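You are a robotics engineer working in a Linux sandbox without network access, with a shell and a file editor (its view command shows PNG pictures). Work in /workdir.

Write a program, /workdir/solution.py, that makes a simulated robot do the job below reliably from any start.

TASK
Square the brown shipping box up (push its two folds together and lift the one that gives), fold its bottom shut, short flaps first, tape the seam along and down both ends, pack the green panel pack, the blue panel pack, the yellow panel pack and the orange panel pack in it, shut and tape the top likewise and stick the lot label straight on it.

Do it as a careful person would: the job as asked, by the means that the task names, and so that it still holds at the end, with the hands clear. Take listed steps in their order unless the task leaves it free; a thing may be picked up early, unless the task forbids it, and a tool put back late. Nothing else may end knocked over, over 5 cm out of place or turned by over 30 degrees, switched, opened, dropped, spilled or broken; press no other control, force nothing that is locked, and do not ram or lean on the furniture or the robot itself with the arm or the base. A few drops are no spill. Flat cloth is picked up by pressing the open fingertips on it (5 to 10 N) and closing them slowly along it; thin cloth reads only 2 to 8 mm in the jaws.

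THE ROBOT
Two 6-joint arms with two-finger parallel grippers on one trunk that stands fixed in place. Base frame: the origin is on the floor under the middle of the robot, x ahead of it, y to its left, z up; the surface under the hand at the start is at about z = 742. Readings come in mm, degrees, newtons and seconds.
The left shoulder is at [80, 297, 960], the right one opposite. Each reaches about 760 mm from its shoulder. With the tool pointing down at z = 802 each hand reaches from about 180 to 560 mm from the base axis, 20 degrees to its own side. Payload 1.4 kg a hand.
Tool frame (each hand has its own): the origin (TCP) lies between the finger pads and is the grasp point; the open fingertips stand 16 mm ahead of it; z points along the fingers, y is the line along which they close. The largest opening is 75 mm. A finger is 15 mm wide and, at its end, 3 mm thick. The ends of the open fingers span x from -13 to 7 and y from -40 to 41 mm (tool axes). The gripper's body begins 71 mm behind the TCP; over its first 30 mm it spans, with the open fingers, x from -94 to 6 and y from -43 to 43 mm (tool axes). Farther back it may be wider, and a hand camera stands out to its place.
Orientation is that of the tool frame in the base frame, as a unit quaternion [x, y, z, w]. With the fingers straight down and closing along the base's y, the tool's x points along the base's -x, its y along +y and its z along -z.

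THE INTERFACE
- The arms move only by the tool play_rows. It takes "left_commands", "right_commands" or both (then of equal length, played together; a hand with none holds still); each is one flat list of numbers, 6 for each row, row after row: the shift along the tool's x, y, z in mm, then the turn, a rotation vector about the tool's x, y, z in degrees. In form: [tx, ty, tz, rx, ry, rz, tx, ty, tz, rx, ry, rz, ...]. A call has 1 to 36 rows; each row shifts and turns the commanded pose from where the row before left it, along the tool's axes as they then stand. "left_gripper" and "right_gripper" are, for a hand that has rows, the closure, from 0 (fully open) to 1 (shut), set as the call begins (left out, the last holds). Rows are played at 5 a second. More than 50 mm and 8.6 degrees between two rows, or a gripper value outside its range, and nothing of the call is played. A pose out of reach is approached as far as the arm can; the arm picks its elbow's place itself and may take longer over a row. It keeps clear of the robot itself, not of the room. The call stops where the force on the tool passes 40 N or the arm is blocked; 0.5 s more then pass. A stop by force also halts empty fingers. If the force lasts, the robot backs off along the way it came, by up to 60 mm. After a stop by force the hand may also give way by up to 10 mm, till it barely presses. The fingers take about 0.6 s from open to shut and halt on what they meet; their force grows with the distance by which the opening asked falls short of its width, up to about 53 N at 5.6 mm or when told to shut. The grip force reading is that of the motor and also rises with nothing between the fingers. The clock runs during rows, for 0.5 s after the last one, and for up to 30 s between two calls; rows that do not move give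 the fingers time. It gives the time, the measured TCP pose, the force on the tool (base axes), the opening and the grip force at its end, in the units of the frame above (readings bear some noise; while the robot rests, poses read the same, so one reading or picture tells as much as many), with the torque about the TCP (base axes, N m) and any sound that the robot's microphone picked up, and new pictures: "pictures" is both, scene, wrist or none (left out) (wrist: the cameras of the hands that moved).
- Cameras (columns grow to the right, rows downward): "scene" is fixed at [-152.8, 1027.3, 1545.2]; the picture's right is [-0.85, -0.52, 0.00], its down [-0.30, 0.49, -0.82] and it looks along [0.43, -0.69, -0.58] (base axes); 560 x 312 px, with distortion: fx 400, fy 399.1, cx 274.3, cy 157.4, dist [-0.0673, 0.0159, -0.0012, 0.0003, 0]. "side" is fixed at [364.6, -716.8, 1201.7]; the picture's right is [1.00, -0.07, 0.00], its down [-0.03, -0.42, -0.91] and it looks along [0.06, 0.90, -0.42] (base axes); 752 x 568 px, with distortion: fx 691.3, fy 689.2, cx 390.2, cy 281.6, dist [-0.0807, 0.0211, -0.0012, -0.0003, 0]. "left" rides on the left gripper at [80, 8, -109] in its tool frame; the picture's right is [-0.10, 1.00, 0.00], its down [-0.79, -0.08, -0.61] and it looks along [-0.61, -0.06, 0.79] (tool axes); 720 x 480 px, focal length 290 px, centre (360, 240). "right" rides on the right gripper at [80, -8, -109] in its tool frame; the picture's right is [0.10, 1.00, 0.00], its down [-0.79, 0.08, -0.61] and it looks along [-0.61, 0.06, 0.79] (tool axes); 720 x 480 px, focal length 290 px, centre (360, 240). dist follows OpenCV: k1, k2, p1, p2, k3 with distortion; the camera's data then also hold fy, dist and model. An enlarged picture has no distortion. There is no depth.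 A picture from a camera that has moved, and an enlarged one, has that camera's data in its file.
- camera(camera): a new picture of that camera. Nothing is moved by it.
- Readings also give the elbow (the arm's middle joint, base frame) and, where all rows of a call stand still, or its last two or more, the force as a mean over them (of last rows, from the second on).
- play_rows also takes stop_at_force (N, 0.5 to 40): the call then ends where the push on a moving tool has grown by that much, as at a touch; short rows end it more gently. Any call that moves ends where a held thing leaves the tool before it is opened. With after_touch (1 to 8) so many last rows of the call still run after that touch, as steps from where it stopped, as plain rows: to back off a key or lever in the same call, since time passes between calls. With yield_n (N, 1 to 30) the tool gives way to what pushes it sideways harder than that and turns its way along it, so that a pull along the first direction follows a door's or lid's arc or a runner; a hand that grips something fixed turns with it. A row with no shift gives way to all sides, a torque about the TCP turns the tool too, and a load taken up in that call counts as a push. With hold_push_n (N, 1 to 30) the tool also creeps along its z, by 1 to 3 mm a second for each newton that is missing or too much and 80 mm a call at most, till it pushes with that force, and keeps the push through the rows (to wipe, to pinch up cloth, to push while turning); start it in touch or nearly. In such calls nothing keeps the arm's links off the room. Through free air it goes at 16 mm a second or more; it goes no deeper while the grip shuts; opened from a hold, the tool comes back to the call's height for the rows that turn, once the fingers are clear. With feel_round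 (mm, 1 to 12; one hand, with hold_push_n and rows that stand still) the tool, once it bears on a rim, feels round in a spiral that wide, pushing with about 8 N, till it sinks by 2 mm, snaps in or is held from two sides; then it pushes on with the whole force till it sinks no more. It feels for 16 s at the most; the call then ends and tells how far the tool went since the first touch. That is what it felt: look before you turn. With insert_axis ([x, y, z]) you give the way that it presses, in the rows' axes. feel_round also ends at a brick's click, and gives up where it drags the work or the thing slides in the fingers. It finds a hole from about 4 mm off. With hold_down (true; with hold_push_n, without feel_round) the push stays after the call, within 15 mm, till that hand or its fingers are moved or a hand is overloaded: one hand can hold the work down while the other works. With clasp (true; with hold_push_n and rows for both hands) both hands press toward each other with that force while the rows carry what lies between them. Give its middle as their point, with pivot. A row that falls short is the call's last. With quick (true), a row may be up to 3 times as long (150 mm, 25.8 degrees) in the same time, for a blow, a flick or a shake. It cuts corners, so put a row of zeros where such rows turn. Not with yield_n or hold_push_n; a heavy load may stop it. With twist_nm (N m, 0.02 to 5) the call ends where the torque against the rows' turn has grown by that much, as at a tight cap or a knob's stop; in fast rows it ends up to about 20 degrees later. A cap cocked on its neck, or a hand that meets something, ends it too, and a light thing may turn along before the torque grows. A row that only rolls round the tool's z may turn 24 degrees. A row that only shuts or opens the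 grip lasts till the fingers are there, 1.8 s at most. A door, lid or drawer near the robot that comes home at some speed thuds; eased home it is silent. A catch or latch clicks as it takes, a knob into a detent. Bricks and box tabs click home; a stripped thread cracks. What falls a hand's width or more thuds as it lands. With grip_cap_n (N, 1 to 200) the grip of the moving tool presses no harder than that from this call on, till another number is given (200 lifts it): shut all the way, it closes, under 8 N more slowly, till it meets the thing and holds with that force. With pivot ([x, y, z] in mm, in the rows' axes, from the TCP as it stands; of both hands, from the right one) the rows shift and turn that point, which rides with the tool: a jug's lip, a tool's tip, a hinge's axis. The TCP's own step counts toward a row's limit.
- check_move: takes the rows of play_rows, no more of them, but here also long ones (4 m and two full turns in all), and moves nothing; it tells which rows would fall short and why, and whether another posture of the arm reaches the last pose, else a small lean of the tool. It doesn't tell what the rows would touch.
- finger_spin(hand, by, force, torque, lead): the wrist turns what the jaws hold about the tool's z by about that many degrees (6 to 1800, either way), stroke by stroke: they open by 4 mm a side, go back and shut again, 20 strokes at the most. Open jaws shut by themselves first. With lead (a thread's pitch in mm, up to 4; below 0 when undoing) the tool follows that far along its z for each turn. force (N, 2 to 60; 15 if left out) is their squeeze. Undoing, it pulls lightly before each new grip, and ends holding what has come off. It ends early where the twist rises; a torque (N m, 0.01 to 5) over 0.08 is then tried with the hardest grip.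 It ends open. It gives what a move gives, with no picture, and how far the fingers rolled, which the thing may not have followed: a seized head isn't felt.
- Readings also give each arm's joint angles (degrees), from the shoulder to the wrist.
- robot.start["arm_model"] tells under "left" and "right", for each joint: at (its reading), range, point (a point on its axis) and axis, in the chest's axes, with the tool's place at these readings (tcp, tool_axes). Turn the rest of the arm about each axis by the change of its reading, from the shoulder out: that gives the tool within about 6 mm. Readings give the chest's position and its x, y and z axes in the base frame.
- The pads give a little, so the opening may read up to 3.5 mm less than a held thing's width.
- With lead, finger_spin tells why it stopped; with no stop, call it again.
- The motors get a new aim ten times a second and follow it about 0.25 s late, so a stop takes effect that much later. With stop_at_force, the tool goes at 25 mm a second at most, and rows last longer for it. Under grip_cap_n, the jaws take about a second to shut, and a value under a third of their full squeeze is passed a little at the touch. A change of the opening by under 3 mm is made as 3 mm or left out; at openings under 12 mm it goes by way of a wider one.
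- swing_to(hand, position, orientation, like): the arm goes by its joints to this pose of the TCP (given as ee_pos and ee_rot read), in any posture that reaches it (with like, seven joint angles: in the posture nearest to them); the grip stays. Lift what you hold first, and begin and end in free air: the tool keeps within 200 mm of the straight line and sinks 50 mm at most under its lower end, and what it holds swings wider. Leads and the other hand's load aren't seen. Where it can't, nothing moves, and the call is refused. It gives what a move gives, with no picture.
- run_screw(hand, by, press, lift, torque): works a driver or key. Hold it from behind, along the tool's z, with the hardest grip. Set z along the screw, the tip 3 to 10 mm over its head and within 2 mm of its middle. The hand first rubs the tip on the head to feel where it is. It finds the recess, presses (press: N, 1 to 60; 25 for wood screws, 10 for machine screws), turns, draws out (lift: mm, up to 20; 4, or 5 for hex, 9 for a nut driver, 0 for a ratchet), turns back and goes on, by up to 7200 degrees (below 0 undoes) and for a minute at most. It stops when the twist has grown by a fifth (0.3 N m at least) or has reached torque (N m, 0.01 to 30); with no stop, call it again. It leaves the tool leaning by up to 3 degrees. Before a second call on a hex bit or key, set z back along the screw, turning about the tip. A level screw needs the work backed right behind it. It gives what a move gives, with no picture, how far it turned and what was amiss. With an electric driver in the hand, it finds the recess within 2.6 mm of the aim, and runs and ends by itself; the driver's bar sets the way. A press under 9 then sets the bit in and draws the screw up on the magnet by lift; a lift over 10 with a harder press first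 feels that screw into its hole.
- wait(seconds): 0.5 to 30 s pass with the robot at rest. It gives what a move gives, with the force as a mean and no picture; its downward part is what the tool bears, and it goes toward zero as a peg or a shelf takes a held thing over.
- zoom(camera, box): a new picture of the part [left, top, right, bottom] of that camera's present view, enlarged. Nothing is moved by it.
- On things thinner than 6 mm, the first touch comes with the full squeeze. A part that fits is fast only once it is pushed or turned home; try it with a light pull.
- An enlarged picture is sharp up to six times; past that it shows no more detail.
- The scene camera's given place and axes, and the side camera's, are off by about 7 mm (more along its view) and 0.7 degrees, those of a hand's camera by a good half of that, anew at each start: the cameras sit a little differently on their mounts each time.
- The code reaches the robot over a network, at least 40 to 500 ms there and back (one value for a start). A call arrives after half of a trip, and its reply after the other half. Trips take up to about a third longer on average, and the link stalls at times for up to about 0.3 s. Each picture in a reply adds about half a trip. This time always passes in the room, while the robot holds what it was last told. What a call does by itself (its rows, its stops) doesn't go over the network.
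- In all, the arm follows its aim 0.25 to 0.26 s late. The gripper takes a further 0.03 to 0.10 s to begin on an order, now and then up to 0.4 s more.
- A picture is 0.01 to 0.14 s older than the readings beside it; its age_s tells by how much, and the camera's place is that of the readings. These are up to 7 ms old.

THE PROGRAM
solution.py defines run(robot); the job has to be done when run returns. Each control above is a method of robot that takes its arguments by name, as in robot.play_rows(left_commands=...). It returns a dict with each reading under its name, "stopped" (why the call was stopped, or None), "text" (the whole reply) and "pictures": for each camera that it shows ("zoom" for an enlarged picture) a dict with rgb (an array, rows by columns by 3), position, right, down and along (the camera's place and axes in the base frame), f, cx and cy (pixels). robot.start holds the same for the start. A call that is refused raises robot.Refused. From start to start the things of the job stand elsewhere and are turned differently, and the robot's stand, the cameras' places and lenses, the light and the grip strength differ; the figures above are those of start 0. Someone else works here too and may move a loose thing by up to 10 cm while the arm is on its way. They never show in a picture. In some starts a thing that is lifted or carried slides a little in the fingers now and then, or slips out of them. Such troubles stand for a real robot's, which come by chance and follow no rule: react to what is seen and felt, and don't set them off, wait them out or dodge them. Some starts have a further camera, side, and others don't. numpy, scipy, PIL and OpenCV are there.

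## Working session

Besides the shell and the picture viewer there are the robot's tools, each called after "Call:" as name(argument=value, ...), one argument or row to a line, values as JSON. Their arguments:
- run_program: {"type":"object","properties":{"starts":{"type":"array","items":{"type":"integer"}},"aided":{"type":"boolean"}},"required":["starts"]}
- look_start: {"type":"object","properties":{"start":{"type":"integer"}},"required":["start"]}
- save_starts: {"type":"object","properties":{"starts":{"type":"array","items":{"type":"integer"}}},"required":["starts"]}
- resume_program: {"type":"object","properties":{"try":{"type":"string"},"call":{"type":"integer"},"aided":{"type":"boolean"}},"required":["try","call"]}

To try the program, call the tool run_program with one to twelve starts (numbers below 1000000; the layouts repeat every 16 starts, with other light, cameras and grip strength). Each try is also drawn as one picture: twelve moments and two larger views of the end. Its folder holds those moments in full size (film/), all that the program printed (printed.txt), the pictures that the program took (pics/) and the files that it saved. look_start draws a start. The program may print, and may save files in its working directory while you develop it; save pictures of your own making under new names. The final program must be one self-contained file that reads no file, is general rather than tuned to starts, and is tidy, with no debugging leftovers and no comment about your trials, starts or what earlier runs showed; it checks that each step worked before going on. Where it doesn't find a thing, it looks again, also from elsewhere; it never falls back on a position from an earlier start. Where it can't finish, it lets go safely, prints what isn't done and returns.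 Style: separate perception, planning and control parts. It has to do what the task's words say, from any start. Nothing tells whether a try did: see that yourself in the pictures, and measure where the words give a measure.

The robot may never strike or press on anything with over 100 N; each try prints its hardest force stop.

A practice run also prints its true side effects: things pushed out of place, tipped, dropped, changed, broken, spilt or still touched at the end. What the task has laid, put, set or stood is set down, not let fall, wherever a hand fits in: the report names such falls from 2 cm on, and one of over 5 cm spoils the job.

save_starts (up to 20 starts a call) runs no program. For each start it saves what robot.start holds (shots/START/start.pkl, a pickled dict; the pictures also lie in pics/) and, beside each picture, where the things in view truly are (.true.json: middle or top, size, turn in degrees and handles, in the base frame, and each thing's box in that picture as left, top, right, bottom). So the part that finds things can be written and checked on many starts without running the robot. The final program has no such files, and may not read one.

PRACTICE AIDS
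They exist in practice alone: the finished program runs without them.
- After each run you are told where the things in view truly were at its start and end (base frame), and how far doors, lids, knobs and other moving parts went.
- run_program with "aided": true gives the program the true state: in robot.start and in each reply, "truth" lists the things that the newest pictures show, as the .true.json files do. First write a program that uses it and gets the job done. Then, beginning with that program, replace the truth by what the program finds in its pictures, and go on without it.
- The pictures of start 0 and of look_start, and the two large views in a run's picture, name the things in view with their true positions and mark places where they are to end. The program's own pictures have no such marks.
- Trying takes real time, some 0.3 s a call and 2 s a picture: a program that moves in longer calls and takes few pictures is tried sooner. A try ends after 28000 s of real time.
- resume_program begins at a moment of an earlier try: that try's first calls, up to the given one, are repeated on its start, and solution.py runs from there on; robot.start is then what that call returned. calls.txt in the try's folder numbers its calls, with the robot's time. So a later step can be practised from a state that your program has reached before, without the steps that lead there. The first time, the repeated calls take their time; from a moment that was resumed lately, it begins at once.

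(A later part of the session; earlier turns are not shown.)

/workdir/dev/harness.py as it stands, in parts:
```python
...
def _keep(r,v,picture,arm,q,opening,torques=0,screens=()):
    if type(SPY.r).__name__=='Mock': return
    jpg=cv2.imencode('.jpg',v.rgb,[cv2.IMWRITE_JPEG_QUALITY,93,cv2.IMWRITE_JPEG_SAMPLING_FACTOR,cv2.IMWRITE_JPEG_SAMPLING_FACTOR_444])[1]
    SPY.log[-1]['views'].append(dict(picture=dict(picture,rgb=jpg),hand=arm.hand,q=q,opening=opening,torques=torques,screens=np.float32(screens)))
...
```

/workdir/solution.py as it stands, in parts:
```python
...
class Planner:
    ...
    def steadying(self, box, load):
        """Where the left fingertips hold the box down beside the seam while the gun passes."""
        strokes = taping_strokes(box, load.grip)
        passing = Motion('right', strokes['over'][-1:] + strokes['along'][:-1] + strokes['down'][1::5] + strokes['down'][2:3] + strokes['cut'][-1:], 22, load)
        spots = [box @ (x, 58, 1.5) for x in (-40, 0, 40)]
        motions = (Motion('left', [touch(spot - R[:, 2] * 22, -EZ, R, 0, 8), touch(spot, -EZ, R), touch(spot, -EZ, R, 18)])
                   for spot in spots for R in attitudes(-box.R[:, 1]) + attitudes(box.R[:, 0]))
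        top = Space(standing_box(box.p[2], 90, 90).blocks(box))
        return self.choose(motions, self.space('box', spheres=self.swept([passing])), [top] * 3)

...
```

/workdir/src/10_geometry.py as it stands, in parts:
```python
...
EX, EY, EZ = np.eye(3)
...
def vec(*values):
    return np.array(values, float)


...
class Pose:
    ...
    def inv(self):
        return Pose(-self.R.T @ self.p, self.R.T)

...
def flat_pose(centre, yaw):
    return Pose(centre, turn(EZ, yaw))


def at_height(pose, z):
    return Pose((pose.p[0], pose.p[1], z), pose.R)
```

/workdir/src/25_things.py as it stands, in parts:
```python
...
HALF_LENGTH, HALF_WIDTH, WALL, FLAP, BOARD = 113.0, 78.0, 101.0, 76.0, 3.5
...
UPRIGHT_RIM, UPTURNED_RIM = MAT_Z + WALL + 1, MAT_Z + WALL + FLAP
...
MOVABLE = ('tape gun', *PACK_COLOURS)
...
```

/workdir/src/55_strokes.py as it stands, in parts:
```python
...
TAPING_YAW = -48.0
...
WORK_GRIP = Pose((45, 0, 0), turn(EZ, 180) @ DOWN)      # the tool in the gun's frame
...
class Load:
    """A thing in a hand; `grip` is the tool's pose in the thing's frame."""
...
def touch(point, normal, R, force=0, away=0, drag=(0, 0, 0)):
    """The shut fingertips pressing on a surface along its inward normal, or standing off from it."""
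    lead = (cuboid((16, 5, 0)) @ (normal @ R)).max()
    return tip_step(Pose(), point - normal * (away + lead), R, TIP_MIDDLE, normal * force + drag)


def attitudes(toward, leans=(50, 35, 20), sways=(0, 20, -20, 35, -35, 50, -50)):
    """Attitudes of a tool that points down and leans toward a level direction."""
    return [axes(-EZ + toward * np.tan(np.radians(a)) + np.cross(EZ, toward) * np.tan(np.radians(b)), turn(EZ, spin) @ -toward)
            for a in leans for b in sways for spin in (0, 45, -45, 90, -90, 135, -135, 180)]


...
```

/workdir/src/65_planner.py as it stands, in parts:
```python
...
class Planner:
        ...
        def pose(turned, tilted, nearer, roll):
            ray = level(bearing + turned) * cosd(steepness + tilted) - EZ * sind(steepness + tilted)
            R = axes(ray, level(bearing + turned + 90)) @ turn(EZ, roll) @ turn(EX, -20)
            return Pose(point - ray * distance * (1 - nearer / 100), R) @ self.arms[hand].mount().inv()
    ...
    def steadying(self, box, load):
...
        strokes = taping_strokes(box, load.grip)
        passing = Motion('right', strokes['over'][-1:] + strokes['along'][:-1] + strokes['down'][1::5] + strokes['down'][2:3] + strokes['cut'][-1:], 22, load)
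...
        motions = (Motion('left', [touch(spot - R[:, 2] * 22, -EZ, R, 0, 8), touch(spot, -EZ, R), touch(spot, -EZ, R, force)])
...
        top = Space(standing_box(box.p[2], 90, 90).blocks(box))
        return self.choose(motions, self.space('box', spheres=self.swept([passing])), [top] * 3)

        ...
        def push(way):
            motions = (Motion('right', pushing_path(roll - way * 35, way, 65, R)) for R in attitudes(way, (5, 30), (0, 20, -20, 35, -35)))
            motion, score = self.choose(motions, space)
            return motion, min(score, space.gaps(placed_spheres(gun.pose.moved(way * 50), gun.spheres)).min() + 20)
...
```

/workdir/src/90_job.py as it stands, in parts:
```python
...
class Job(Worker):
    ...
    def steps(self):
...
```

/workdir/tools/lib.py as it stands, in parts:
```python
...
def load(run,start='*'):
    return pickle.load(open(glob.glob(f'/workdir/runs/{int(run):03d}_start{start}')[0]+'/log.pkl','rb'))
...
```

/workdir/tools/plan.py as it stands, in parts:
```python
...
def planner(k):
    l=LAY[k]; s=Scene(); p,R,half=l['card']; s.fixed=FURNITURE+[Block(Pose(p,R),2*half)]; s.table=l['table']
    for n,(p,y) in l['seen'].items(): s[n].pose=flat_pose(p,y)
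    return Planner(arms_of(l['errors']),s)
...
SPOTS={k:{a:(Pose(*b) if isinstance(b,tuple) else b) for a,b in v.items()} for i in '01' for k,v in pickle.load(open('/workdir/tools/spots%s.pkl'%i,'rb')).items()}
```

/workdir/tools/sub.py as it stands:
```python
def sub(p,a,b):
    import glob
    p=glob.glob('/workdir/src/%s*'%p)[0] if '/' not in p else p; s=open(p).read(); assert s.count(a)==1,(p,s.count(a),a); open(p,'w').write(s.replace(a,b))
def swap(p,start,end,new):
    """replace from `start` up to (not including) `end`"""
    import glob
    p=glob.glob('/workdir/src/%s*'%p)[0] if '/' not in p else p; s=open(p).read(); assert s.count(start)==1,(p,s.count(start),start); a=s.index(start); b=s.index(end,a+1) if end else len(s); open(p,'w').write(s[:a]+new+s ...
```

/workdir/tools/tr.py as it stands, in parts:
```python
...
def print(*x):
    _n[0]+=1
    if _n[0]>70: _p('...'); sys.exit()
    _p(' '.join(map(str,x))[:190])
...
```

```bash
cd /workdir && python3 - <<'E'
exec(open('tools/sub.py').read())
sub('65','''        """Where the left fingertips hold the box down beside the seam while the gun passes."""''',
'''        """How the left fingertips hold the box down beside the seam while the gun passes; one tip alone may pierce the board."""''')
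sub('65','''        spots = [box @ (x, 58, 1.5) for x in (-40, 0, 40)]
''','''        spots, force = [box @ (x, 58, 1.5) for x in (-40, 0, 40)], 17 if box.p[2] > UPRIGHT_RIM + FLAP / 2 else 15
''')
sub('65','''touch(spot, -EZ, R, 18)])
                   for spot in spots for R in attitudes(-box.R[:, 1]) + attitudes(box.R[:, 0]))''','''touch(spot, -EZ, R, force)])
                   for spot in spots for R in attitudes(-box.R[:, 1]) + attitudes(box.R[:, 0]) if abs(R[2, 1]) < .6)''')
E
python3 - <<'E'
exec(open('/workdir/tools/plan.py').read())
def show(P,box,load):
    for n in MOVABLE: P.scene[n].pose=None if n in P.scene else None
    m,s=P.steadying(box,load); st=m.steps[-1]; R=box.R.T@st.pose.R
    return '%d z%s x%s at%s F%d'%(s,np.round(R[:,2]*100).astype(int),np.round(R[:,0]*100).astype(int),np.round(box.inv()@(st.pose@st.at))[0],-st.push[2])
for k in range(16):
    P=planner(k); S=SPOTS[k]['spot']
    print(k,*[show(P,flat_pose(at_height(S,rim).p+d,TAPING_YAW),Load(P.scene['tape gun'],WORK_GRIP)) for rim,d in ((UPTURNED_RIM,0),(UPRIGHT_RIM,0),(UPRIGHT_RIM,vec(-15,-15,0)))],sep=' | ')
for d in sorted(glob.glob('/workdir/runs/*/log.pkl')):
    if int(d[14:17])<66: continue
    L=pickle.load(open(d,'rb'))
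    for i,e in enumerate(L):
        if 'left the tool' in (e.get('stopped') or ''):
            h='left' if 'left hand' in e['stopped'] else 'right'
            print(d[14:-8],e['n'],e['stopped'],[x[h+'_width'] for x in L[max(i-1,0):i+4]])
E
```

```text
0 | 7 z[ 70 -41 -59] x[-72 -40 -57] at-40.0 F17 | 17 z[ 70 -41 -59] x[-72 -40 -57] at-40.0 F15 | 17 z[ 70 -41 -59] x[-72 -40 -57] at-40.0 F15
1 | 18 z[ 70 -41 -59] x[-72 -40 -57] at-40.0 F17 | 19 z[ 61 -61 -51] x[-36  36 -86] at-40.0 F15 | 19 z[ 61 -61 -51] x[-36  36 -86] at-40.0 F15
2 | 19 z[ 61 -61 -51] x[-36  36 -86] at-40.0 F17 | 19 z[ 61 -61 -51] x[-36  36 -86] at-40.0 F15 | 19 z[ 41 -70 -59] x[-40 -72  57] at-40.0 F15
3 | 19 z[ 61 -61 -51] x[-36  36 -86] at-40.0 F17 | 19 z[ 23 -75 -63] x[-26 -67  70] at-40.0 F15 | 19 z[ 41 -70 -59] x[-62  26 -74] at-40.0 F15
4 | 19 z[ 61 -61 -51] x[-36  36 -86] at-40.0 F17 | 19 z[ 61 -61 -51] x[-36  36 -86] at-40.0 F15 | 19 z[ 41 -70 -59] x[-62  26 -74] at-40.0 F15
5 | 18 z[ 70 -41 -59] x[-72 -40 -57] at-40.0 F17 | 19 z[ 61 -61 -51] x[-36  36 -86] at-40.0 F15 | 19 z[ 61 -61 -51] x[-36  36 -86] at-40.0 F15
6 | 19 z[ 61 -61 -51] x[-36  36 -86] at-40.0 F17 | 19 z[ 61 -61 -51] x[-36  36 -86] at-40.0 F15 | 19 z[ 41 -70 -59] x[-62  26 -74] at-40.0 F15
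7 | 1 z[ 70 -41 -59] x[-72 -40 -57] at-40.0 F17 | 11 z[ 75 -23 -63] x[-67 -26 -70] at-40.0 F15 | 11 z[ 75 -23 -63] x[-67 -26 -70] at-40.0 F15
8 | 19 z[ 61 -61 -51] x[-36  36 -86] at-40.0 F17 | 19 z[ 61 -61 -51] x[-36  36 -86] at-40.0 F15 | 19 z[ 41 -70 -59] x[-62  26 -74] at-40.0 F15
9 | 14 z[ 70 -41 -59] x[-72 -40 -57] at-40.0 F17 | 18 z[ 70 -41 -59] x[-72 -40 -57] at-40.0 F15 | 18 z[ 70 -41 -59] x[-72 -40 -57] at-40.0 F15
10 | 18 z[ 70 -41 -59] x[-72 -40 -57] at-40.0 F17 | 18 z[ 61 -61 -51] x[-36  36 -86] at-40.0 F15 | 19 z[ 61 -61 -51] x[-36  36 -86] at-40.0 F15
11 | 19 z[ 61 -61 -51] x[-36  36 -86] at-40.0 F17 | 19 z[ 61 -61 -51] x[-36  36 -86] at-40.0 F15 | 19 z[ 61 -61 -51] x[-36  36 -86] at-40.0 F15
12 | 18 z[ 70 -41 -59] x[-72 -40 -57] at-40.0 F17 | 19 z[ 61 -61 -51] x[-36  36 -86] at-40.0 F15 | 19 z[ 61 -61 -51] x[-36  36 -86] at-40.0 F15
13 | 18 z[ 70 -41 -59] x[-72 -40 -57] at-40.0 F17 | 19 z[ 61 -61 -51] x[-36  36 -86] at-40.0 F15 | 19 z[ 61 -61 -51] x[-36  36 -86] at-40.0 F15
14 | 19 z[ 61 -61 -51] x[-36  36 -86] at-40.0 F17 | 19 z[ 61 -61 -51] x[-36  36 -86] at-40.0 F15 | 19 z[ 41 -70 -59] x[-62  26 -74] at-40.0 F15
15 | 19 z[ 61 -61 -51] x[-36  36 -86] at-40.0 F17 | 19 z[ 61 -61 -51] x[-36  36 -86] at-40.0 F15 | 19 z[ 23 -75 -63] x[ 76 -27  59] at-40.0 F15
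067_start33 50 stopped in row 7 (right hand): the held thing left the tool; the commanded pose is now the measured one [48.6, 16.1, 0.0, 0.0, 0.0]
067_start33 119 stopped in row 7 (right hand): the held thing left the tool; the commanded pose is now the measured one [48.4, 25.6, 0.0, 0.0, 0.0]
067_start38 50 stopped in row 7 (left hand): the held thing left the tool; the commanded pose is now the measured one [45.3, 18.6, 9.6, 0.0, 0.0]
067_start38 51 stopped in row 1 (left hand): the held thing left the tool; the commanded pose is now the measured one [18.6, 9.6, 0.0, 0.0, 74.7]
070_start58 82 stopped in row 7 (right hand): the held thing left the tool; the commanded pose is now the measured one [45.1, 15.9, 0.0, 0.0, 0.0]
099_start165 208 stopped in row 33 (right hand): the held thing left the tool; the commanded pose is now the measured one [21.8, 0.0]
104_start165 253 stopped in row 8 (right hand): the held thing left the tool; the commanded pose is now the measured one [21.8, 0.0]
112_start199 752 stopped in row 5 (right hand): the held thing left the tool; the commanded pose is now the measured one [21.8, 0.0, 60.5, 60.5, 60.5]
```

```bash
cd /workdir && python3 - <<'E'
exec(open('tools/sub.py').read())
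sub('65','''How the left fingertips hold the box down beside the seam while the gun passes; one tip alone may pierce the board.''',
'''How the left fingertips, with their straight edges down, hold the box beside the seam while the gun passes.''')
sub('65','if abs(R[2, 1]) < .6)','if R[2, 0] < -.5)')
E
python3 - <<'E'
exec(open('/workdir/tools/plan.py').read())
def show(P,box,load):
    for n in MOVABLE: P.scene[n].pose=None if n in P.scene else None
    m,s=P.steadying(box,load); return round(s)
for k in range(16):
    P=planner(k); S=SPOTS[k]['spot']
    print(k,*[show(P,flat_pose(at_height(S,rim).p+d,TAPING_YAW),Load(P.scene['tape gun'],WORK_GRIP)) for rim in (UPTURNED_RIM,UPRIGHT_RIM) for d in (0,vec(-20,-20,0),vec(15,15,0))],end=' | ')
E
sed -i 's/cv2.IMWRITE_JPEG_QUALITY,93/cv2.IMWRITE_JPEG_QUALITY,90/' dev/harness.py; ./build.py
```

```text
0 8 14 5 18 18 17 | 1 18 20 16 20 19 18 | 2 20 20 18 20 20 20 | 3 20 20 20 19 20 18 | 4 20 20 18 19 20 20 | 5 18 20 17 20 20 18 | 6 20 20 18 20 20 20 | 7 1 10 0 11 11 11 | 8 20 20 18 20 20 20 | 9 14 18 9 18 19 18 | 10 18 20 14 18 19 18 | 11 20 20 18 19 20 19 | 12 18 20 16 20 20 18 | 13 18 20 16 20 19 18 | 14 20 19 18 19 20 19 | 15 20 20 18 19 20 19 | 
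```

Call:
run_program(
  starts=[227,228,243,236,237,238,239,244,245,246,247,248],
  aided=true,
)

```text
start 227: the program ran to its end; ended at 1171 s after 604 calls; force stops 0; side effects: none; picture: runs/126_start227/film.png
truly, at the start (base frame, mm): brown shipping box middle [343.0, -61.0, 744.0], turned -76.0 degrees; green panel pack middle [283.0, 133.0, 760.0], turned -1.0 degrees; brown shipping box inside top [299.0, -72.0, 820.0], turned -76.0 degrees; blue panel pack middle [208.0, 236.0, 760.0], turned -90.0 degrees; yellow panel pack middle [233.0, -403.0, 761.0], turned -106.0 degrees; orange panel pack middle [482.0, -419.0, 760.0], turned -102.0 degrees; lot label middle [395.0, 248.0, 815.0], turned -85.0 degrees; brown shipping box back bottom flap middle [293.0, -228.0, 753.0], turned to 0.0 degrees (shut 90.0, open 0.0); brown shipping box back wall middle [379.0, -207.0, 753.0], turned to 178.0 degrees (shut 90.0, open 0.0); brown shipping box left wall middle [334.0, -27.0, 750.0], turned to 2.0 degrees (shut 90.0, open 0.0); brown shipping box left bottom flap middle [252.0, -48.0, 750.0], turned to 0.0 degrees (shut 90.0, open 0.0); brown shipping box left top flap middle [416.0, -7.0, 750.0], turned to 0.0 degrees (shut 90.0, open 0.0); brown shipping box front bottom flap middle [256.0, -83.0, 744.0], turned to 0.0 degrees (shut 90.0, open 0.0); brown shipping box back top flap middle [465.0, -185.0, 753.0], turned to 0.0 degrees (shut 90.0, open 0.0); brown shipping box front top flap middle [429.0, -40.0, 744.0], turned to 0.0 degrees (shut 90.0, open 0.0); label feeder middle [433.0, 251.0, 777.0], turned -85.0 degrees
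truly, at the end (base frame, mm): brown shipping box middle [455.0, 2.0, 794.0], turned -50.0 degrees; green panel pack middle [417.0, -24.0, 768.0], turned -51.0 degrees; brown shipping box inside top [396.0, -47.0, 750.0], turned -50.0 degrees; blue panel pack middle [369.0, -63.0, 768.0], turned -52.0 degrees; yellow panel pack middle [412.0, -18.0, 808.0], turned -50.0 degrees; orange panel pack middle [367.0, -59.0, 808.0], turned 130.0 degrees; lot label middle [428.0, -25.0, 847.0], turned -141.0 degrees; label feeder middle [435.0, 253.0, 777.0], turned -83.0 degrees; red tape gun middle [303.0, -569.0, 769.0], turned 2.0 degrees; brown shipping box back top flap middle [371.0, -77.0, 845.0], turned to 90.2 degrees (shut 90.0, open 0.0); brown shipping box back wall middle [341.0, -101.0, 794.0], turned to 92.6 degrees (shut 90.0, open 0.0); brown shipping box left wall middle [327.0, 36.0, 794.0], turned to 87.4 degrees (shut 90.0, open 0.0); brown shipping box left top flap middle [352.0, 8.0, 841.0], turned to 89.9 degrees (shut 90.0, open 0.0); brown shipping box back bottom flap middle [371.0, -77.0, 744.0], turned to 90.0 degrees (shut 90.0, open 0.0); brown shipping box front top flap middle [426.0, -23.0, 845.0], turned to 90.1 degrees (shut 90.0, open 0.0)
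truly, parts that move: brown shipping box back bottom flap turns from 90 (shut) to 0 (open) degrees: 0 at the start, 0 to 90.1 on the way, 90 at the end; brown shipping box back wall turns from 90 (shut) to 0 (open) degrees: 178 at the start, 45 to 178 on the way, 92.6 at the end; brown shipping box left wall turns from 90 (shut) to 0 (open) degrees: 2 at the start, 2 to 135 on the way, 87.4 at the end; brown shipping box left bottom flap turns from 90 (shut) to 0 (open) degrees: 0 at the start, -0.4 to 169.5 on the way, 89.7 at the end; brown shipping box left top flap turns from 90 (shut) to 0 (open) degrees: 0 at the start, -2.2 to 98.3 on the way, 89.9 at the end; brown shipping box front bottom flap turns from 90 (shut) to 0 (open) degrees: 0 at the start, 0 to 90.4 on the way, 90 at the end; brown shipping box back top flap turns from 90 (shut) to 0 (open) degrees: 0 at the start, -1.2 to 90.4 on the way, 90.2 at the end; brown shipping box front top flap turns from 90 (shut) to 0 (open) degrees: 0 at the start, 0 to 90.1 on the way, 90.1 at the end
[604] reached step 16 t 1170.6

start 228: the program ran to its end; ended at 1388 s after 718 calls; force stops 0; side effects: none; picture: runs/126_start228/film.png
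truly, at the start (base frame, mm): brown shipping box middle [442.0, -61.0, 744.0], turned -100.0 degrees; green panel pack middle [276.0, 236.0, 760.0], turned 158.0 degrees; brown shipping box inside top [398.0, -53.0, 820.0], turned -100.0 degrees; blue panel pack middle [307.0, 132.0, 761.0], turned 107.0 degrees; yellow panel pack middle [411.0, -356.0, 761.0], turned -177.0 degrees; orange panel pack middle [556.0, -378.0, 761.0], turned -34.0 degrees; lot label middle [433.0, 298.0, 815.0], turned -97.0 degrees; brown shipping box back bottom flap middle [328.0, -193.0, 753.0], turned to 0.0 degrees (shut 90.0, open 0.0); brown shipping box front bottom flap middle [354.0, -46.0, 744.0], turned to 0.0 degrees (shut 90.0, open 0.0); brown shipping box back wall middle [416.0, -209.0, 753.0], turned to 178.0 degrees (shut 90.0, open 0.0); brown shipping box left bottom flap middle [365.0, -12.0, 750.0], turned to 0.0 degrees (shut 90.0, open 0.0); brown shipping box left wall middle [448.0, -27.0, 750.0], turned to 2.0 degrees (shut 90.0, open 0.0); label feeder middle [471.0, 294.0, 777.0], turned -97.0 degrees; brown shipping box back top flap middle [503.0, -224.0, 753.0], turned to 0.0 degrees (shut 90.0, open 0.0); brown shipping box front top flap middle [529.0, -77.0, 744.0], turned to 0.0 degrees (shut 90.0, open 0.0); brown shipping box left top flap middle [532.0, -42.0, 750.0], turned to 0.0 degrees (shut 90.0, open 0.0)
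truly, at the end (base frame, mm): brown shipping box middle [434.0, 6.0, 794.0], turned -48.0 degrees; green panel pack middle [397.0, -23.0, 767.0], turned 133.0 degrees; brown shipping box inside top [377.0, -45.0, 750.0], turned -48.0 degrees; blue panel pack middle [356.0, -66.0, 769.0], turned 132.0 degrees; yellow panel pack middle [387.0, -15.0, 808.0], turned -48.0 degrees; orange panel pack middle [341.0, -57.0, 809.0], turned 133.0 degrees; lot label middle [406.0, -25.0, 847.0], turned -139.0 degrees; label feeder middle [471.0, 294.0, 777.0], turned -97.0 degrees; brown shipping box back top flap middle [352.0, -76.0, 845.0], turned to 90.2 degrees (shut 90.0, open 0.0); brown shipping box back wall middle [324.0, -101.0, 794.0], turned to 92.6 degrees (shut 90.0, open 0.0); brown shipping box right top flap middle [427.0, -104.0, 841.0], turned to 90.1 degrees (shut 90.0, open 0.0); brown shipping box left wall middle [304.0, 36.0, 794.0], turned to 87.4 degrees (shut 90.0, open 0.0); brown shipping box left top flap middle [331.0, 8.0, 841.0], turned to 89.9 degrees (shut 90.0, open 0.0); brown shipping box back bottom flap middle [352.0, -76.0, 744.0], turned to 90.0 degrees (shut 90.0, open 0.0); brown shipping box front top flap middle [406.0, -20.0, 845.0], turned to 90.1 degrees (shut 90.0, open 0.0); red tape gun middle [504.0, -511.0, 769.0], turned -3.0 degrees
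truly, parts that move: brown shipping box back bottom flap turns from 90 (shut) to 0 (open) degrees: 0 at the start, -1.1 to 90.3 on the way, 90 at the end; brown shipping box front bottom flap turns from 90 (shut) to 0 (open) degrees: 0 at the start, -0.8 to 90.5 on the way, 90 at the end; brown shipping box back wall turns from 90 (shut) to 0 (open) degrees: 178 at the start, 45 to 178 on the way, 92.6 at the end; brown shipping box left bottom flap turns from 90 (shut) to 0 (open) degrees: 0 at the start, 0 to 169.8 on the way, 89.7 at the end; brown shipping box left wall turns from 90 (shut) to 0 (open) degrees: 2 at the start, 2 to 135 on the way, 87.4 at the end; brown shipping box back top flap turns from 90 (shut) to 0 (open) degrees: 0 at the start, -1.7 to 90.3 on the way, 90.2 at the end; brown shipping box front top flap turns from 90 (shut) to 0 (open) degrees: 0 at the start, -0.4 to 90.1 on the way, 90.1 at the end; brown shipping box left top flap turns from 90 (shut) to 0 (open) degrees: 0 at the start, -0.4 to 98.4 on the way, 89.9 at the end
[304] Trying again: a move was stopped in row 5 (left hand): the held thing left the tool.
[375] Trying again: a move was stopped in row 3 (left hand): the held thing left the tool.
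[718] reached step 16 t 1387.8

start 243: the program ran to its end; ended at 1469 s after 608 calls; force stops 0; side effects: none; picture: runs/126_start243/film.png
truly, at the start (base frame, mm): brown shipping box middle [343.0, -61.0, 744.0], turned -76.0 degrees; green panel pack middle [283.0, 133.0, 760.0], turned -1.0 degrees; brown shipping box inside top [299.0, -72.0, 820.0], turned -76.0 degrees; blue panel pack middle [208.0, 236.0, 760.0], turned -90.0 degrees; yellow panel pack middle [233.0, -403.0, 761.0], turned -106.0 degrees; orange panel pack middle [482.0, -419.0, 760.0], turned -102.0 degrees; lot label middle [395.0, 248.0, 815.0], turned -85.0 degrees; brown shipping box back bottom flap middle [293.0, -228.0, 753.0], turned to 0.0 degrees (shut 90.0, open 0.0); brown shipping box right bottom flap middle [305.0, -261.0, 746.0], turned to -0.0 degrees (shut 90.0, open 0.0); brown shipping box back wall middle [379.0, -207.0, 753.0], turned to 178.0 degrees (shut 90.0, open 0.0); brown shipping box right wall middle [388.0, -241.0, 746.0], turned to 2.0 degrees (shut 90.0, open 0.0); brown shipping box back top flap middle [465.0, -185.0, 753.0], turned to 0.0 degrees (shut 90.0, open 0.0); brown shipping box right top flap middle [470.0, -220.0, 746.0], turned to -0.0 degrees (shut 90.0, open 0.0); brown shipping box left wall middle [334.0, -27.0, 750.0], turned to 2.0 degrees (shut 90.0, open 0.0); brown shipping box left bottom flap middle [252.0, -48.0, 750.0], turned to 0.0 degrees (shut 90.0, open 0.0); brown shipping box front bottom flap middle [256.0, -83.0, 744.0], turned to 0.0 degrees (shut 90.0, open 0.0)
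truly, at the end (base frame, mm): brown shipping box middle [453.0, 3.0, 794.0], turned -49.0 degrees; green panel pack middle [414.0, -27.0, 768.0], turned -49.0 degrees; brown shipping box inside top [395.0, -48.0, 750.0], turned -49.0 degrees; blue panel pack middle [371.0, -67.0, 768.0], turned -50.0 degrees; yellow panel pack middle [408.0, -15.0, 808.0], turned -47.0 degrees; orange panel pack middle [362.0, -62.0, 808.0], turned 133.0 degrees; lot label middle [372.0, -73.0, 847.0], turned -138.0 degrees; label feeder middle [433.0, 251.0, 777.0], turned -85.0 degrees; red tape gun middle [305.0, -566.0, 769.0], turned 2.0 degrees; brown shipping box back top flap middle [370.0, -79.0, 845.0], turned to 90.2 degrees (shut 90.0, open 0.0); brown shipping box back wall middle [342.0, -104.0, 794.0], turned to 92.6 degrees (shut 90.0, open 0.0); brown shipping box right top flap middle [445.0, -107.0, 839.0], turned to 93.4 degrees (shut 90.0, open 0.0); brown shipping box right wall middle [471.0, -135.0, 794.0], turned to 87.4 degrees (shut 90.0, open 0.0); brown shipping box left wall middle [323.0, 33.0, 794.0], turned to 87.4 degrees (shut 90.0, open 0.0); brown shipping box left top flap middle [350.0, 6.0, 841.0], turned to 89.9 degrees (shut 90.0, open 0.0); brown shipping box back bottom flap middle [370.0, -79.0, 744.0], turned to 90.0 degrees (shut 90.0, open 0.0)
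truly, parts that move: brown shipping box back bottom flap turns from 90 (shut) to 0 (open) degrees: 0 at the start, 0 to 90.4 on the way, 90 at the end; brown shipping box right bottom flap turns from 90 (shut) to 0 (open) degrees: -0 at the start, -0 to 169.5 on the way, 90.3 at the end; brown shipping box back wall turns from 90 (shut) to 0 (open) degrees: 178 at the start, 45 to 178 on the way, 92.6 at the end; brown shipping box right wall turns from 90 (shut) to 0 (open) degrees: 2 at the start, 2 to 135 on the way, 87.4 at the end; brown shipping box back top flap turns from 90 (shut) to 0 (open) degrees: 0 at the start, -1.8 to 90.4 on the way, 90.2 at the end; brown shipping box right top flap turns from 90 (shut) to 0 (open) degrees: -0 at the start, -0 to 169.7 on the way, 93.4 at the end; brown shipping box left wall turns from 90 (shut) to 0 (open) degrees: 2 at the start, 2 to 135 on the way, 87.4 at the end; brown shipping box left bottom flap turns from 90 (shut) to 0 (open) degrees: 0 at the start, 0 to 169 on the way, 89.7 at the end
[326] Trying again: a move was stopped in row 5 (left hand): the held thing left the tool.
[608] reached step 16 t 1468.7

start 236: the program ran to its end; ended at 1289 s after 592 calls; force stops 0; side effects: none; picture: runs/126_start236/film.png
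truly, at the start (base frame, mm): brown shipping box middle [527.0, 34.0, 744.0], turned -84.0 degrees; green panel pack middle [349.0, 292.0, 760.0], turned 102.0 degrees; brown shipping box inside top [483.0, 29.0, 820.0], turned -84.0 degrees; blue panel pack middle [572.0, 258.0, 760.0], turned 172.0 degrees; yellow panel pack middle [340.0, -277.0, 761.0], turned -80.0 degrees; orange panel pack middle [516.0, -301.0, 761.0], turned -119.0 degrees; lot label middle [495.0, 386.0, 815.0], turned -100.0 degrees; brown shipping box back bottom flap middle [454.0, -124.0, 753.0], turned to 0.0 degrees (shut 90.0, open 0.0); brown shipping box front bottom flap middle [439.0, 25.0, 744.0], turned to 0.0 degrees (shut 90.0, open 0.0); brown shipping box left bottom flap middle [439.0, 60.0, 750.0], turned to 0.0 degrees (shut 90.0, open 0.0); brown shipping box right bottom flap middle [462.0, -159.0, 746.0], turned to -0.0 degrees (shut 90.0, open 0.0); brown shipping box back wall middle [543.0, -115.0, 753.0], turned to 178.0 degrees (shut 90.0, open 0.0); brown shipping box left wall middle [523.0, 69.0, 750.0], turned to 2.0 degrees (shut 90.0, open 0.0); brown shipping box right wall middle [546.0, -150.0, 746.0], turned to 2.0 degrees (shut 90.0, open 0.0); label feeder middle [533.0, 380.0, 777.0], turned -100.0 degrees; brown shipping box back top flap middle [631.0, -106.0, 753.0], turned to 0.0 degrees (shut 90.0, open 0.0)
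truly, at the end (base frame, mm): brown shipping box middle [451.0, 35.0, 794.0], turned -49.0 degrees; green panel pack middle [415.0, 7.0, 767.0], turned 131.0 degrees; brown shipping box inside top [393.0, -16.0, 750.0], turned -49.0 degrees; blue panel pack middle [372.0, -34.0, 769.0], turned 130.0 degrees; yellow panel pack middle [413.0, 12.0, 808.0], turned 132.0 degrees; orange panel pack middle [360.0, -29.0, 809.0], turned -49.0 degrees; lot label middle [425.0, 5.0, 847.0], turned -139.0 degrees; brown shipping box back wall middle [339.0, -71.0, 794.0], turned to 92.6 degrees (shut 90.0, open 0.0); brown shipping box back top flap middle [368.0, -46.0, 845.0], turned to 90.2 degrees (shut 90.0, open 0.0); brown shipping box left wall middle [322.0, 66.0, 794.0], turned to 87.4 degrees (shut 90.0, open 0.0); brown shipping box left top flap middle [348.0, 39.0, 841.0], turned to 89.9 degrees (shut 90.0, open 0.0); label feeder middle [533.0, 380.0, 777.0], turned -100.0 degrees; brown shipping box right top flap middle [442.0, -75.0, 839.0], turned to 93.1 degrees (shut 90.0, open 0.0); red tape gun middle [508.0, -437.0, 769.0], turned 4.0 degrees; brown shipping box right wall middle [469.0, -103.0, 794.0], turned to 87.4 degrees (shut 90.0, open 0.0); brown shipping box front top flap middle [422.0, 10.0, 845.0], turned to 90.1 degrees (shut 90.0, open 0.0)
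truly, parts that move: brown shipping box back bottom flap turns from 90 (shut) to 0 (open) degrees: 0 at the start, 0 to 90.4 on the way, 90 at the end; brown shipping box front bottom flap turns from 90 (shut) to 0 (open) degrees: 0 at the start, 0 to 90.4 on the way, 90 at the end; brown shipping box left bottom flap turns from 90 (shut) to 0 (open) degrees: 0 at the start, 0 to 170.2 on the way, 89.7 at the end; brown shipping box right bottom flap turns from 90 (shut) to 0 (open) degrees: -0 at the start, -0 to 170 on the way, 89.7 at the end; brown shipping box back wall turns from 90 (shut) to 0 (open) degrees: 178 at the start, 45 to 178 on the way, 92.6 at the end; brown shipping box left wall turns from 90 (shut) to 0 (open) degrees: 2 at the start, 2 to 135 on the way, 87.4 at the end; brown shipping box right wall turns from 90 (shut) to 0 (open) degrees: 2 at the start, 2 to 135 on the way, 87.4 at the end; brown shipping box back top flap turns from 90 (shut) to 0 (open) degrees: 0 at the start, -0.7 to 90.4 on the way, 90.2 at the end
[592] reached step 16 t 1288.9

start 237: the program ran to its end; ended at 1367 s after 625 calls; force stops 0; side effects: none; picture: runs/126_start237/film.png
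truly, at the start (base frame, mm): brown shipping box middle [308.0, 2.0, 744.0], turned -82.0 degrees; green panel pack middle [425.0, 203.0, 760.0], turned -175.0 degrees; brown shipping box inside top [264.0, -4.0, 820.0], turned -82.0 degrees; blue panel pack middle [295.0, 290.0, 760.0], turned -140.0 degrees; yellow panel pack middle [317.0, -313.0, 761.0], turned -169.0 degrees; orange panel pack middle [472.0, -334.0, 760.0], turned -2.0 degrees; lot label middle [400.0, 327.0, 815.0], turned -69.0 degrees; brown shipping box back bottom flap middle [241.0, -159.0, 753.0], turned to 0.0 degrees (shut 90.0, open 0.0); brown shipping box back wall middle [329.0, -146.0, 753.0], turned to 178.0 degrees (shut 90.0, open 0.0); brown shipping box front bottom flap middle [220.0, -10.0, 744.0], turned to 0.0 degrees (shut 90.0, open 0.0); brown shipping box left bottom flap middle [219.0, 25.0, 750.0], turned to 0.0 degrees (shut 90.0, open 0.0); brown shipping box right bottom flap middle [250.0, -193.0, 746.0], turned to -0.0 degrees (shut 90.0, open 0.0); brown shipping box left wall middle [303.0, 37.0, 750.0], turned to 2.0 degrees (shut 90.0, open 0.0); brown shipping box right wall middle [334.0, -181.0, 746.0], turned to 2.0 degrees (shut 90.0, open 0.0); brown shipping box left top flap middle [387.0, 49.0, 750.0], turned to 0.0 degrees (shut 90.0, open 0.0); brown shipping box back top flap middle [417.0, -134.0, 753.0], turned to 0.0 degrees (shut 90.0, open 0.0)
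truly, at the end (base frame, mm): brown shipping box middle [454.0, 35.0, 794.0], turned -49.0 degrees; green panel pack middle [420.0, 7.0, 769.0], turned 130.0 degrees; brown shipping box inside top [396.0, -15.0, 750.0], turned -49.0 degrees; blue panel pack middle [373.0, -32.0, 768.0], turned -50.0 degrees; yellow panel pack middle [410.0, 18.0, 809.0], turned -49.0 degrees; orange panel pack middle [363.0, -29.0, 808.0], turned 131.0 degrees; lot label middle [372.0, -41.0, 847.0], turned -139.0 degrees; label feeder middle [436.0, 340.0, 777.0], turned -69.0 degrees; red tape gun middle [393.0, -492.0, 769.0], turned -20.0 degrees; brown shipping box back wall middle [343.0, -70.0, 794.0], turned to 92.6 degrees (shut 90.0, open 0.0); brown shipping box left wall middle [325.0, 67.0, 794.0], turned to 87.4 degrees (shut 90.0, open 0.0); brown shipping box back top flap middle [372.0, -45.0, 845.0], turned to 90.3 degrees (shut 90.0, open 0.0); brown shipping box left top flap middle [351.0, 39.0, 841.0], turned to 89.9 degrees (shut 90.0, open 0.0); brown shipping box right top flap middle [446.0, -74.0, 839.0], turned to 93.0 degrees (shut 90.0, open 0.0); brown shipping box right wall middle [472.0, -102.0, 794.0], turned to 87.4 degrees (shut 90.0, open 0.0); brown shipping box front top flap middle [426.0, 10.0, 845.0], turned to 89.9 degrees (shut 90.0, open 0.0)
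truly, parts that move: brown shipping box back bottom flap turns from 90 (shut) to 0 (open) degrees: 0 at the start, -1.5 to 90.2 on the way, 90 at the end; brown shipping box back wall turns from 90 (shut) to 0 (open) degrees: 178 at the start, 45 to 178 on the way, 92.6 at the end; brown shipping box front bottom flap turns from 90 (shut) to 0 (open) degrees: 0 at the start, -1.5 to 90.4 on the way, 90 at the end; brown shipping box left bottom flap turns from 90 (shut) to 0 (open) degrees: 0 at the start, 0 to 170 on the way, 89.7 at the end; brown shipping box right bottom flap turns from 90 (shut) to 0 (open) degrees: -0 at the start, -0 to 169.8 on the way, 89.7 at the end; brown shipping box left wall turns from 90 (shut) to 0 (open) degrees: 2 at the start, 2 to 135 on the way, 87.4 at the end; brown shipping box right wall turns from 90 (shut) to 0 (open) degrees: 2 at the start, 2 to 135 on the way, 87.4 at the end; brown shipping box left top flap turns from 90 (shut) to 0 (open) degrees: 0 at the start, -1.4 to 98 on the way, 89.9 at the end
[625] reached step 16 t 1366.5

start 238: the program ran to its end; ended at 1157 s after 657 calls; force stops 0; side effects: none; picture: runs/126_start238/film.png
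truly, at the start (base frame, mm): brown shipping box middle [438.0, -23.0, 744.0], turned -88.0 degrees; green panel pack middle [441.0, 373.0, 760.0], turned -5.0 degrees; brown shipping box inside top [393.0, -24.0, 820.0], turned -88.0 degrees; blue panel pack middle [459.0, 195.0, 760.0], turned 31.0 degrees; yellow panel pack middle [414.0, -341.0, 760.0], turned -29.0 degrees; orange panel pack middle [530.0, -349.0, 760.0], turned -29.0 degrees; lot label middle [544.0, 323.0, 815.0], turned -84.0 degrees; brown shipping box back bottom flap middle [354.0, -175.0, 753.0], turned to 0.0 degrees (shut 90.0, open 0.0); brown shipping box right bottom flap middle [359.0, -210.0, 746.0], turned to -0.0 degrees (shut 90.0, open 0.0); brown shipping box front bottom flap middle [349.0, -25.0, 744.0], turned to 0.0 degrees (shut 90.0, open 0.0); brown shipping box left bottom flap middle [352.0, 10.0, 750.0], turned to 0.0 degrees (shut 90.0, open 0.0); brown shipping box back wall middle [443.0, -172.0, 753.0], turned to 178.0 degrees (shut 90.0, open 0.0); brown shipping box left wall middle [437.0, 12.0, 750.0], turned to 2.0 degrees (shut 90.0, open 0.0); brown shipping box back top flap middle [532.0, -170.0, 753.0], turned to 0.0 degrees (shut 90.0, open 0.0); brown shipping box front top flap middle [527.0, -20.0, 744.0], turned to 0.0 degrees (shut 90.0, open 0.0); brown shipping box left top flap middle [522.0, 15.0, 750.0], turned to 0.0 degrees (shut 90.0, open 0.0)
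truly, at the end (base frame, mm): brown shipping box middle [453.0, 16.0, 794.0], turned -48.0 degrees; green panel pack middle [418.0, -10.0, 768.0], turned -48.0 degrees; brown shipping box inside top [396.0, -35.0, 750.0], turned -48.0 degrees; blue panel pack middle [375.0, -53.0, 768.0], turned -48.0 degrees; yellow panel pack middle [413.0, -3.0, 808.0], turned 132.0 degrees; orange panel pack middle [366.0, -44.0, 808.0], turned 131.0 degrees; lot label middle [427.0, -13.0, 847.0], turned -138.0 degrees; brown shipping box back wall middle [343.0, -91.0, 794.0], turned to 92.6 degrees (shut 90.0, open 0.0); brown shipping box back top flap middle [371.0, -66.0, 845.0], turned to 90.2 degrees (shut 90.0, open 0.0); brown shipping box left wall middle [323.0, 46.0, 794.0], turned to 87.4 degrees (shut 90.0, open 0.0); brown shipping box left top flap middle [350.0, 18.0, 841.0], turned to 89.9 degrees (shut 90.0, open 0.0); red tape gun middle [492.0, -510.0, 769.0], turned -17.0 degrees; brown shipping box right wall middle [473.0, -121.0, 794.0], turned to 87.4 degrees (shut 90.0, open 0.0); label feeder middle [582.0, 328.0, 777.0], turned -84.0 degrees; brown shipping box back bottom flap middle [371.0, -66.0, 744.0], turned to 90.0 degrees (shut 90.0, open 0.0); brown shipping box front top flap middle [425.0, -9.0, 845.0], turned to 90.1 degrees (shut 90.0, open 0.0)
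truly, parts that move: brown shipping box back bottom flap turns from 90 (shut) to 0 (open) degrees: 0 at the start, -0.5 to 90.2 on the way, 90 at the end; brown shipping box right bottom flap turns from 90 (shut) to 0 (open) degrees: -0 at the start, -0 to 169.2 on the way, 89.7 at the end; brown shipping box front bottom flap turns from 90 (shut) to 0 (open) degrees: 0 at the start, -0.2 to 90.4 on the way, 90 at the end; brown shipping box left bottom flap turns from 90 (shut) to 0 (open) degrees: 0 at the start, 0 to 170.6 on the way, 89.7 at the end; brown shipping box back wall turns from 90 (shut) to 0 (open) degrees: 178 at the start, 45 to 178 on the way, 92.6 at the end; brown shipping box left wall turns from 90 (shut) to 0 (open) degrees: 2 at the start, 2 to 135 on the way, 87.4 at the end; brown shipping box back top flap turns from 90 (shut) to 0 (open) degrees: 0 at the start, -1 to 90.4 on the way, 90.2 at the end; brown shipping box front top flap turns from 90 (shut) to 0 (open) degrees: 0 at the start, 0 to 90.1 on the way, 90.1 at the end
[657] reached step 16 t 1157.3

start 239: the program ran to its end; ended at 1089 s after 595 calls; force stops 0; side effects: none; picture: runs/126_start239/film.png
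truly, at the start (base frame, mm): brown shipping box middle [482.0, 4.0, 744.0], turned -103.0 degrees; green panel pack middle [311.0, 184.0, 761.0], turned -165.0 degrees; brown shipping box inside top [438.0, 14.0, 820.0], turned -103.0 degrees; blue panel pack middle [280.0, 266.0, 760.0], turned 12.0 degrees; yellow panel pack middle [301.0, -319.0, 760.0], turned -15.0 degrees; orange panel pack middle [608.0, -293.0, 760.0], turned 13.0 degrees; lot label middle [380.0, 371.0, 815.0], turned -75.0 degrees; brown shipping box back bottom flap middle [361.0, -122.0, 753.0], turned to 0.0 degrees (shut 90.0, open 0.0); brown shipping box right bottom flap middle [357.0, -157.0, 746.0], turned to -0.0 degrees (shut 90.0, open 0.0); brown shipping box back wall middle [447.0, -142.0, 753.0], turned to 178.0 degrees (shut 90.0, open 0.0); brown shipping box front bottom flap middle [395.0, 24.0, 744.0], turned to 0.0 degrees (shut 90.0, open 0.0); brown shipping box right wall middle [439.0, -177.0, 746.0], turned to 2.0 degrees (shut 90.0, open 0.0); brown shipping box left bottom flap middle [407.0, 57.0, 750.0], turned to 0.0 degrees (shut 90.0, open 0.0); brown shipping box left wall middle [490.0, 38.0, 750.0], turned to 2.0 degrees (shut 90.0, open 0.0); brown shipping box back top flap middle [534.0, -163.0, 753.0], turned to 0.0 degrees (shut 90.0, open 0.0); brown shipping box right top flap middle [522.0, -196.0, 746.0], turned to -0.0 degrees (shut 90.0, open 0.0)
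truly, at the end (base frame, mm): brown shipping box middle [450.0, 18.0, 794.0], turned -49.0 degrees; green panel pack middle [412.0, -10.0, 768.0], turned 130.0 degrees; brown shipping box inside top [392.0, -32.0, 750.0], turned -49.0 degrees; blue panel pack middle [367.0, -51.0, 768.0], turned -50.0 degrees; yellow panel pack middle [408.0, 0.0, 808.0], turned 132.0 degrees; orange panel pack middle [360.0, -43.0, 808.0], turned -49.0 degrees; lot label middle [423.0, -10.0, 847.0], turned -139.0 degrees; label feeder middle [417.0, 381.0, 777.0], turned -75.0 degrees; red tape gun middle [435.0, -436.0, 769.0], turned -1.0 degrees; brown shipping box back wall middle [338.0, -87.0, 794.0], turned to 92.6 degrees (shut 90.0, open 0.0); brown shipping box back top flap middle [367.0, -62.0, 845.0], turned to 90.2 degrees (shut 90.0, open 0.0); brown shipping box right top flap middle [441.0, -91.0, 840.0], turned to 92.2 degrees (shut 90.0, open 0.0); brown shipping box left wall middle [321.0, 50.0, 794.0], turned to 87.4 degrees (shut 90.0, open 0.0); brown shipping box left top flap middle [347.0, 22.0, 841.0], turned to 89.9 degrees (shut 90.0, open 0.0); brown shipping box right wall middle [468.0, -119.0, 794.0], turned to 87.4 degrees (shut 90.0, open 0.0); brown shipping box back bottom flap middle [367.0, -62.0, 744.0], turned to 90.0 degrees (shut 90.0, open 0.0)
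truly, parts that move: brown shipping box back bottom flap turns from 90 (shut) to 0 (open) degrees: 0 at the start, -0.1 to 90.3 on the way, 90 at the end; brown shipping box right bottom flap turns from 90 (shut) to 0 (open) degrees: -0 at the start, -0 to 170.1 on the way, 89.7 at the end; brown shipping box back wall turns from 90 (shut) to 0 (open) degrees: 178 at the start, 45 to 178 on the way, 92.6 at the end; brown shipping box front bottom flap turns from 90 (shut) to 0 (open) degrees: 0 at the start, 0 to 90.4 on the way, 90 at the end; brown shipping box right wall turns from 90 (shut) to 0 (open) degrees: 2 at the start, 2 to 135 on the way, 87.4 at the end; brown shipping box left bottom flap turns from 90 (shut) to 0 (open) degrees: 0 at the start, 0 to 169.1 on the way, 89.7 at the end; brown shipping box left wall turns from 90 (shut) to 0 (open) degrees: 2 at the start, 2 to 135 on the way, 87.4 at the end; brown shipping box back top flap turns from 90 (shut) to 0 (open) degrees: 0 at the start, -1.2 to 90.4 on the way, 90.2 at the end
[595] reached step 16 t 1089.0

start 244: the program ran to its end; ended at 1215 s after 663 calls; force stops 0; side effects: none; picture: runs/126_start244/film.png
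truly, at the start (base frame, mm): brown shipping box middle [442.0, -61.0, 744.0], turned -100.0 degrees; green panel pack middle [276.0, 236.0, 760.0], turned 158.0 degrees; brown shipping box inside top [398.0, -53.0, 820.0], turned -100.0 degrees; blue panel pack middle [307.0, 132.0, 761.0], turned 107.0 degrees; yellow panel pack middle [411.0, -356.0, 761.0], turned -177.0 degrees; orange panel pack middle [556.0, -378.0, 761.0], turned -34.0 degrees; lot label middle [433.0, 298.0, 815.0], turned -97.0 degrees; brown shipping box back bottom flap middle [328.0, -193.0, 753.0], turned to 0.0 degrees (shut 90.0, open 0.0); brown shipping box back wall middle [416.0, -209.0, 753.0], turned to 178.0 degrees (shut 90.0, open 0.0); brown shipping box right bottom flap middle [326.0, -228.0, 746.0], turned to -0.0 degrees (shut 90.0, open 0.0); brown shipping box front bottom flap middle [354.0, -46.0, 744.0], turned to 0.0 degrees (shut 90.0, open 0.0); brown shipping box back top flap middle [503.0, -224.0, 753.0], turned to 0.0 degrees (shut 90.0, open 0.0); brown shipping box left bottom flap middle [365.0, -12.0, 750.0], turned to 0.0 degrees (shut 90.0, open 0.0); brown shipping box left wall middle [448.0, -27.0, 750.0], turned to 2.0 degrees (shut 90.0, open 0.0); brown shipping box front top flap middle [529.0, -77.0, 744.0], turned to 0.0 degrees (shut 90.0, open 0.0); brown shipping box left top flap middle [532.0, -42.0, 750.0], turned to 0.0 degrees (shut 90.0, open 0.0)
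truly, at the end (base frame, mm): brown shipping box middle [437.0, 2.0, 794.0], turned -48.0 degrees; green panel pack middle [401.0, -25.0, 767.0], turned 133.0 degrees; brown shipping box inside top [379.0, -49.0, 750.0], turned -48.0 degrees; blue panel pack middle [357.0, -67.0, 768.0], turned 130.0 degrees; yellow panel pack middle [397.0, -18.0, 808.0], turned -48.0 degrees; orange panel pack middle [348.0, -60.0, 808.0], turned 131.0 degrees; lot label middle [409.0, -26.0, 847.0], turned -139.0 degrees; label feeder middle [471.0, 294.0, 777.0], turned -97.0 degrees; brown shipping box back top flap middle [355.0, -80.0, 845.0], turned to 90.2 degrees (shut 90.0, open 0.0); brown shipping box back wall middle [326.0, -105.0, 794.0], turned to 92.6 degrees (shut 90.0, open 0.0); brown shipping box right top flap middle [429.0, -108.0, 841.0], turned to 90.6 degrees (shut 90.0, open 0.0); brown shipping box right wall middle [456.0, -135.0, 794.0], turned to 87.4 degrees (shut 90.0, open 0.0); brown shipping box left wall middle [307.0, 32.0, 794.0], turned to 87.4 degrees (shut 90.0, open 0.0); brown shipping box back bottom flap middle [355.0, -80.0, 744.0], turned to 90.0 degrees (shut 90.0, open 0.0); brown shipping box left top flap middle [334.0, 4.0, 841.0], turned to 89.9 degrees (shut 90.0, open 0.0); brown shipping box front top flap middle [408.0, -24.0, 845.0], turned to 89.7 degrees (shut 90.0, open 0.0)
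truly, parts that move: brown shipping box back bottom flap turns from 90 (shut) to 0 (open) degrees: 0 at the start, -0.4 to 90.4 on the way, 90 at the end; brown shipping box back wall turns from 90 (shut) to 0 (open) degrees: 178 at the start, 45 to 178 on the way, 92.6 at the end; brown shipping box right bottom flap turns from 90 (shut) to 0 (open) degrees: -0 at the start, -0 to 169.7 on the way, 89.7 at the end; brown shipping box front bottom flap turns from 90 (shut) to 0 (open) degrees: 0 at the start, -0.2 to 90.4 on the way, 90 at the end; brown shipping box back top flap turns from 90 (shut) to 0 (open) degrees: 0 at the start, -1.3 to 90.3 on the way, 90.2 at the end; brown shipping box left bottom flap turns from 90 (shut) to 0 (open) degrees: 0 at the start, 0 to 169.8 on the way, 89.7 at the end; brown shipping box left wall turns from 90 (shut) to 0 (open) degrees: 2 at the start, 2 to 135 on the way, 87.4 at the end; brown shipping box front top flap turns from 90 (shut) to 0 (open) degrees: 0 at the start, 0 to 89.7 on the way, 89.7 at the end
[340] Trying again: a move was stopped in row 1 (left hand): the held thing left the tool.
[663] reached step 16 t 1215.0

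start 245: the program ran to its end; ended at 1235 s after 643 calls; force stops 0; side effects: none; picture: runs/126_start245/film.png
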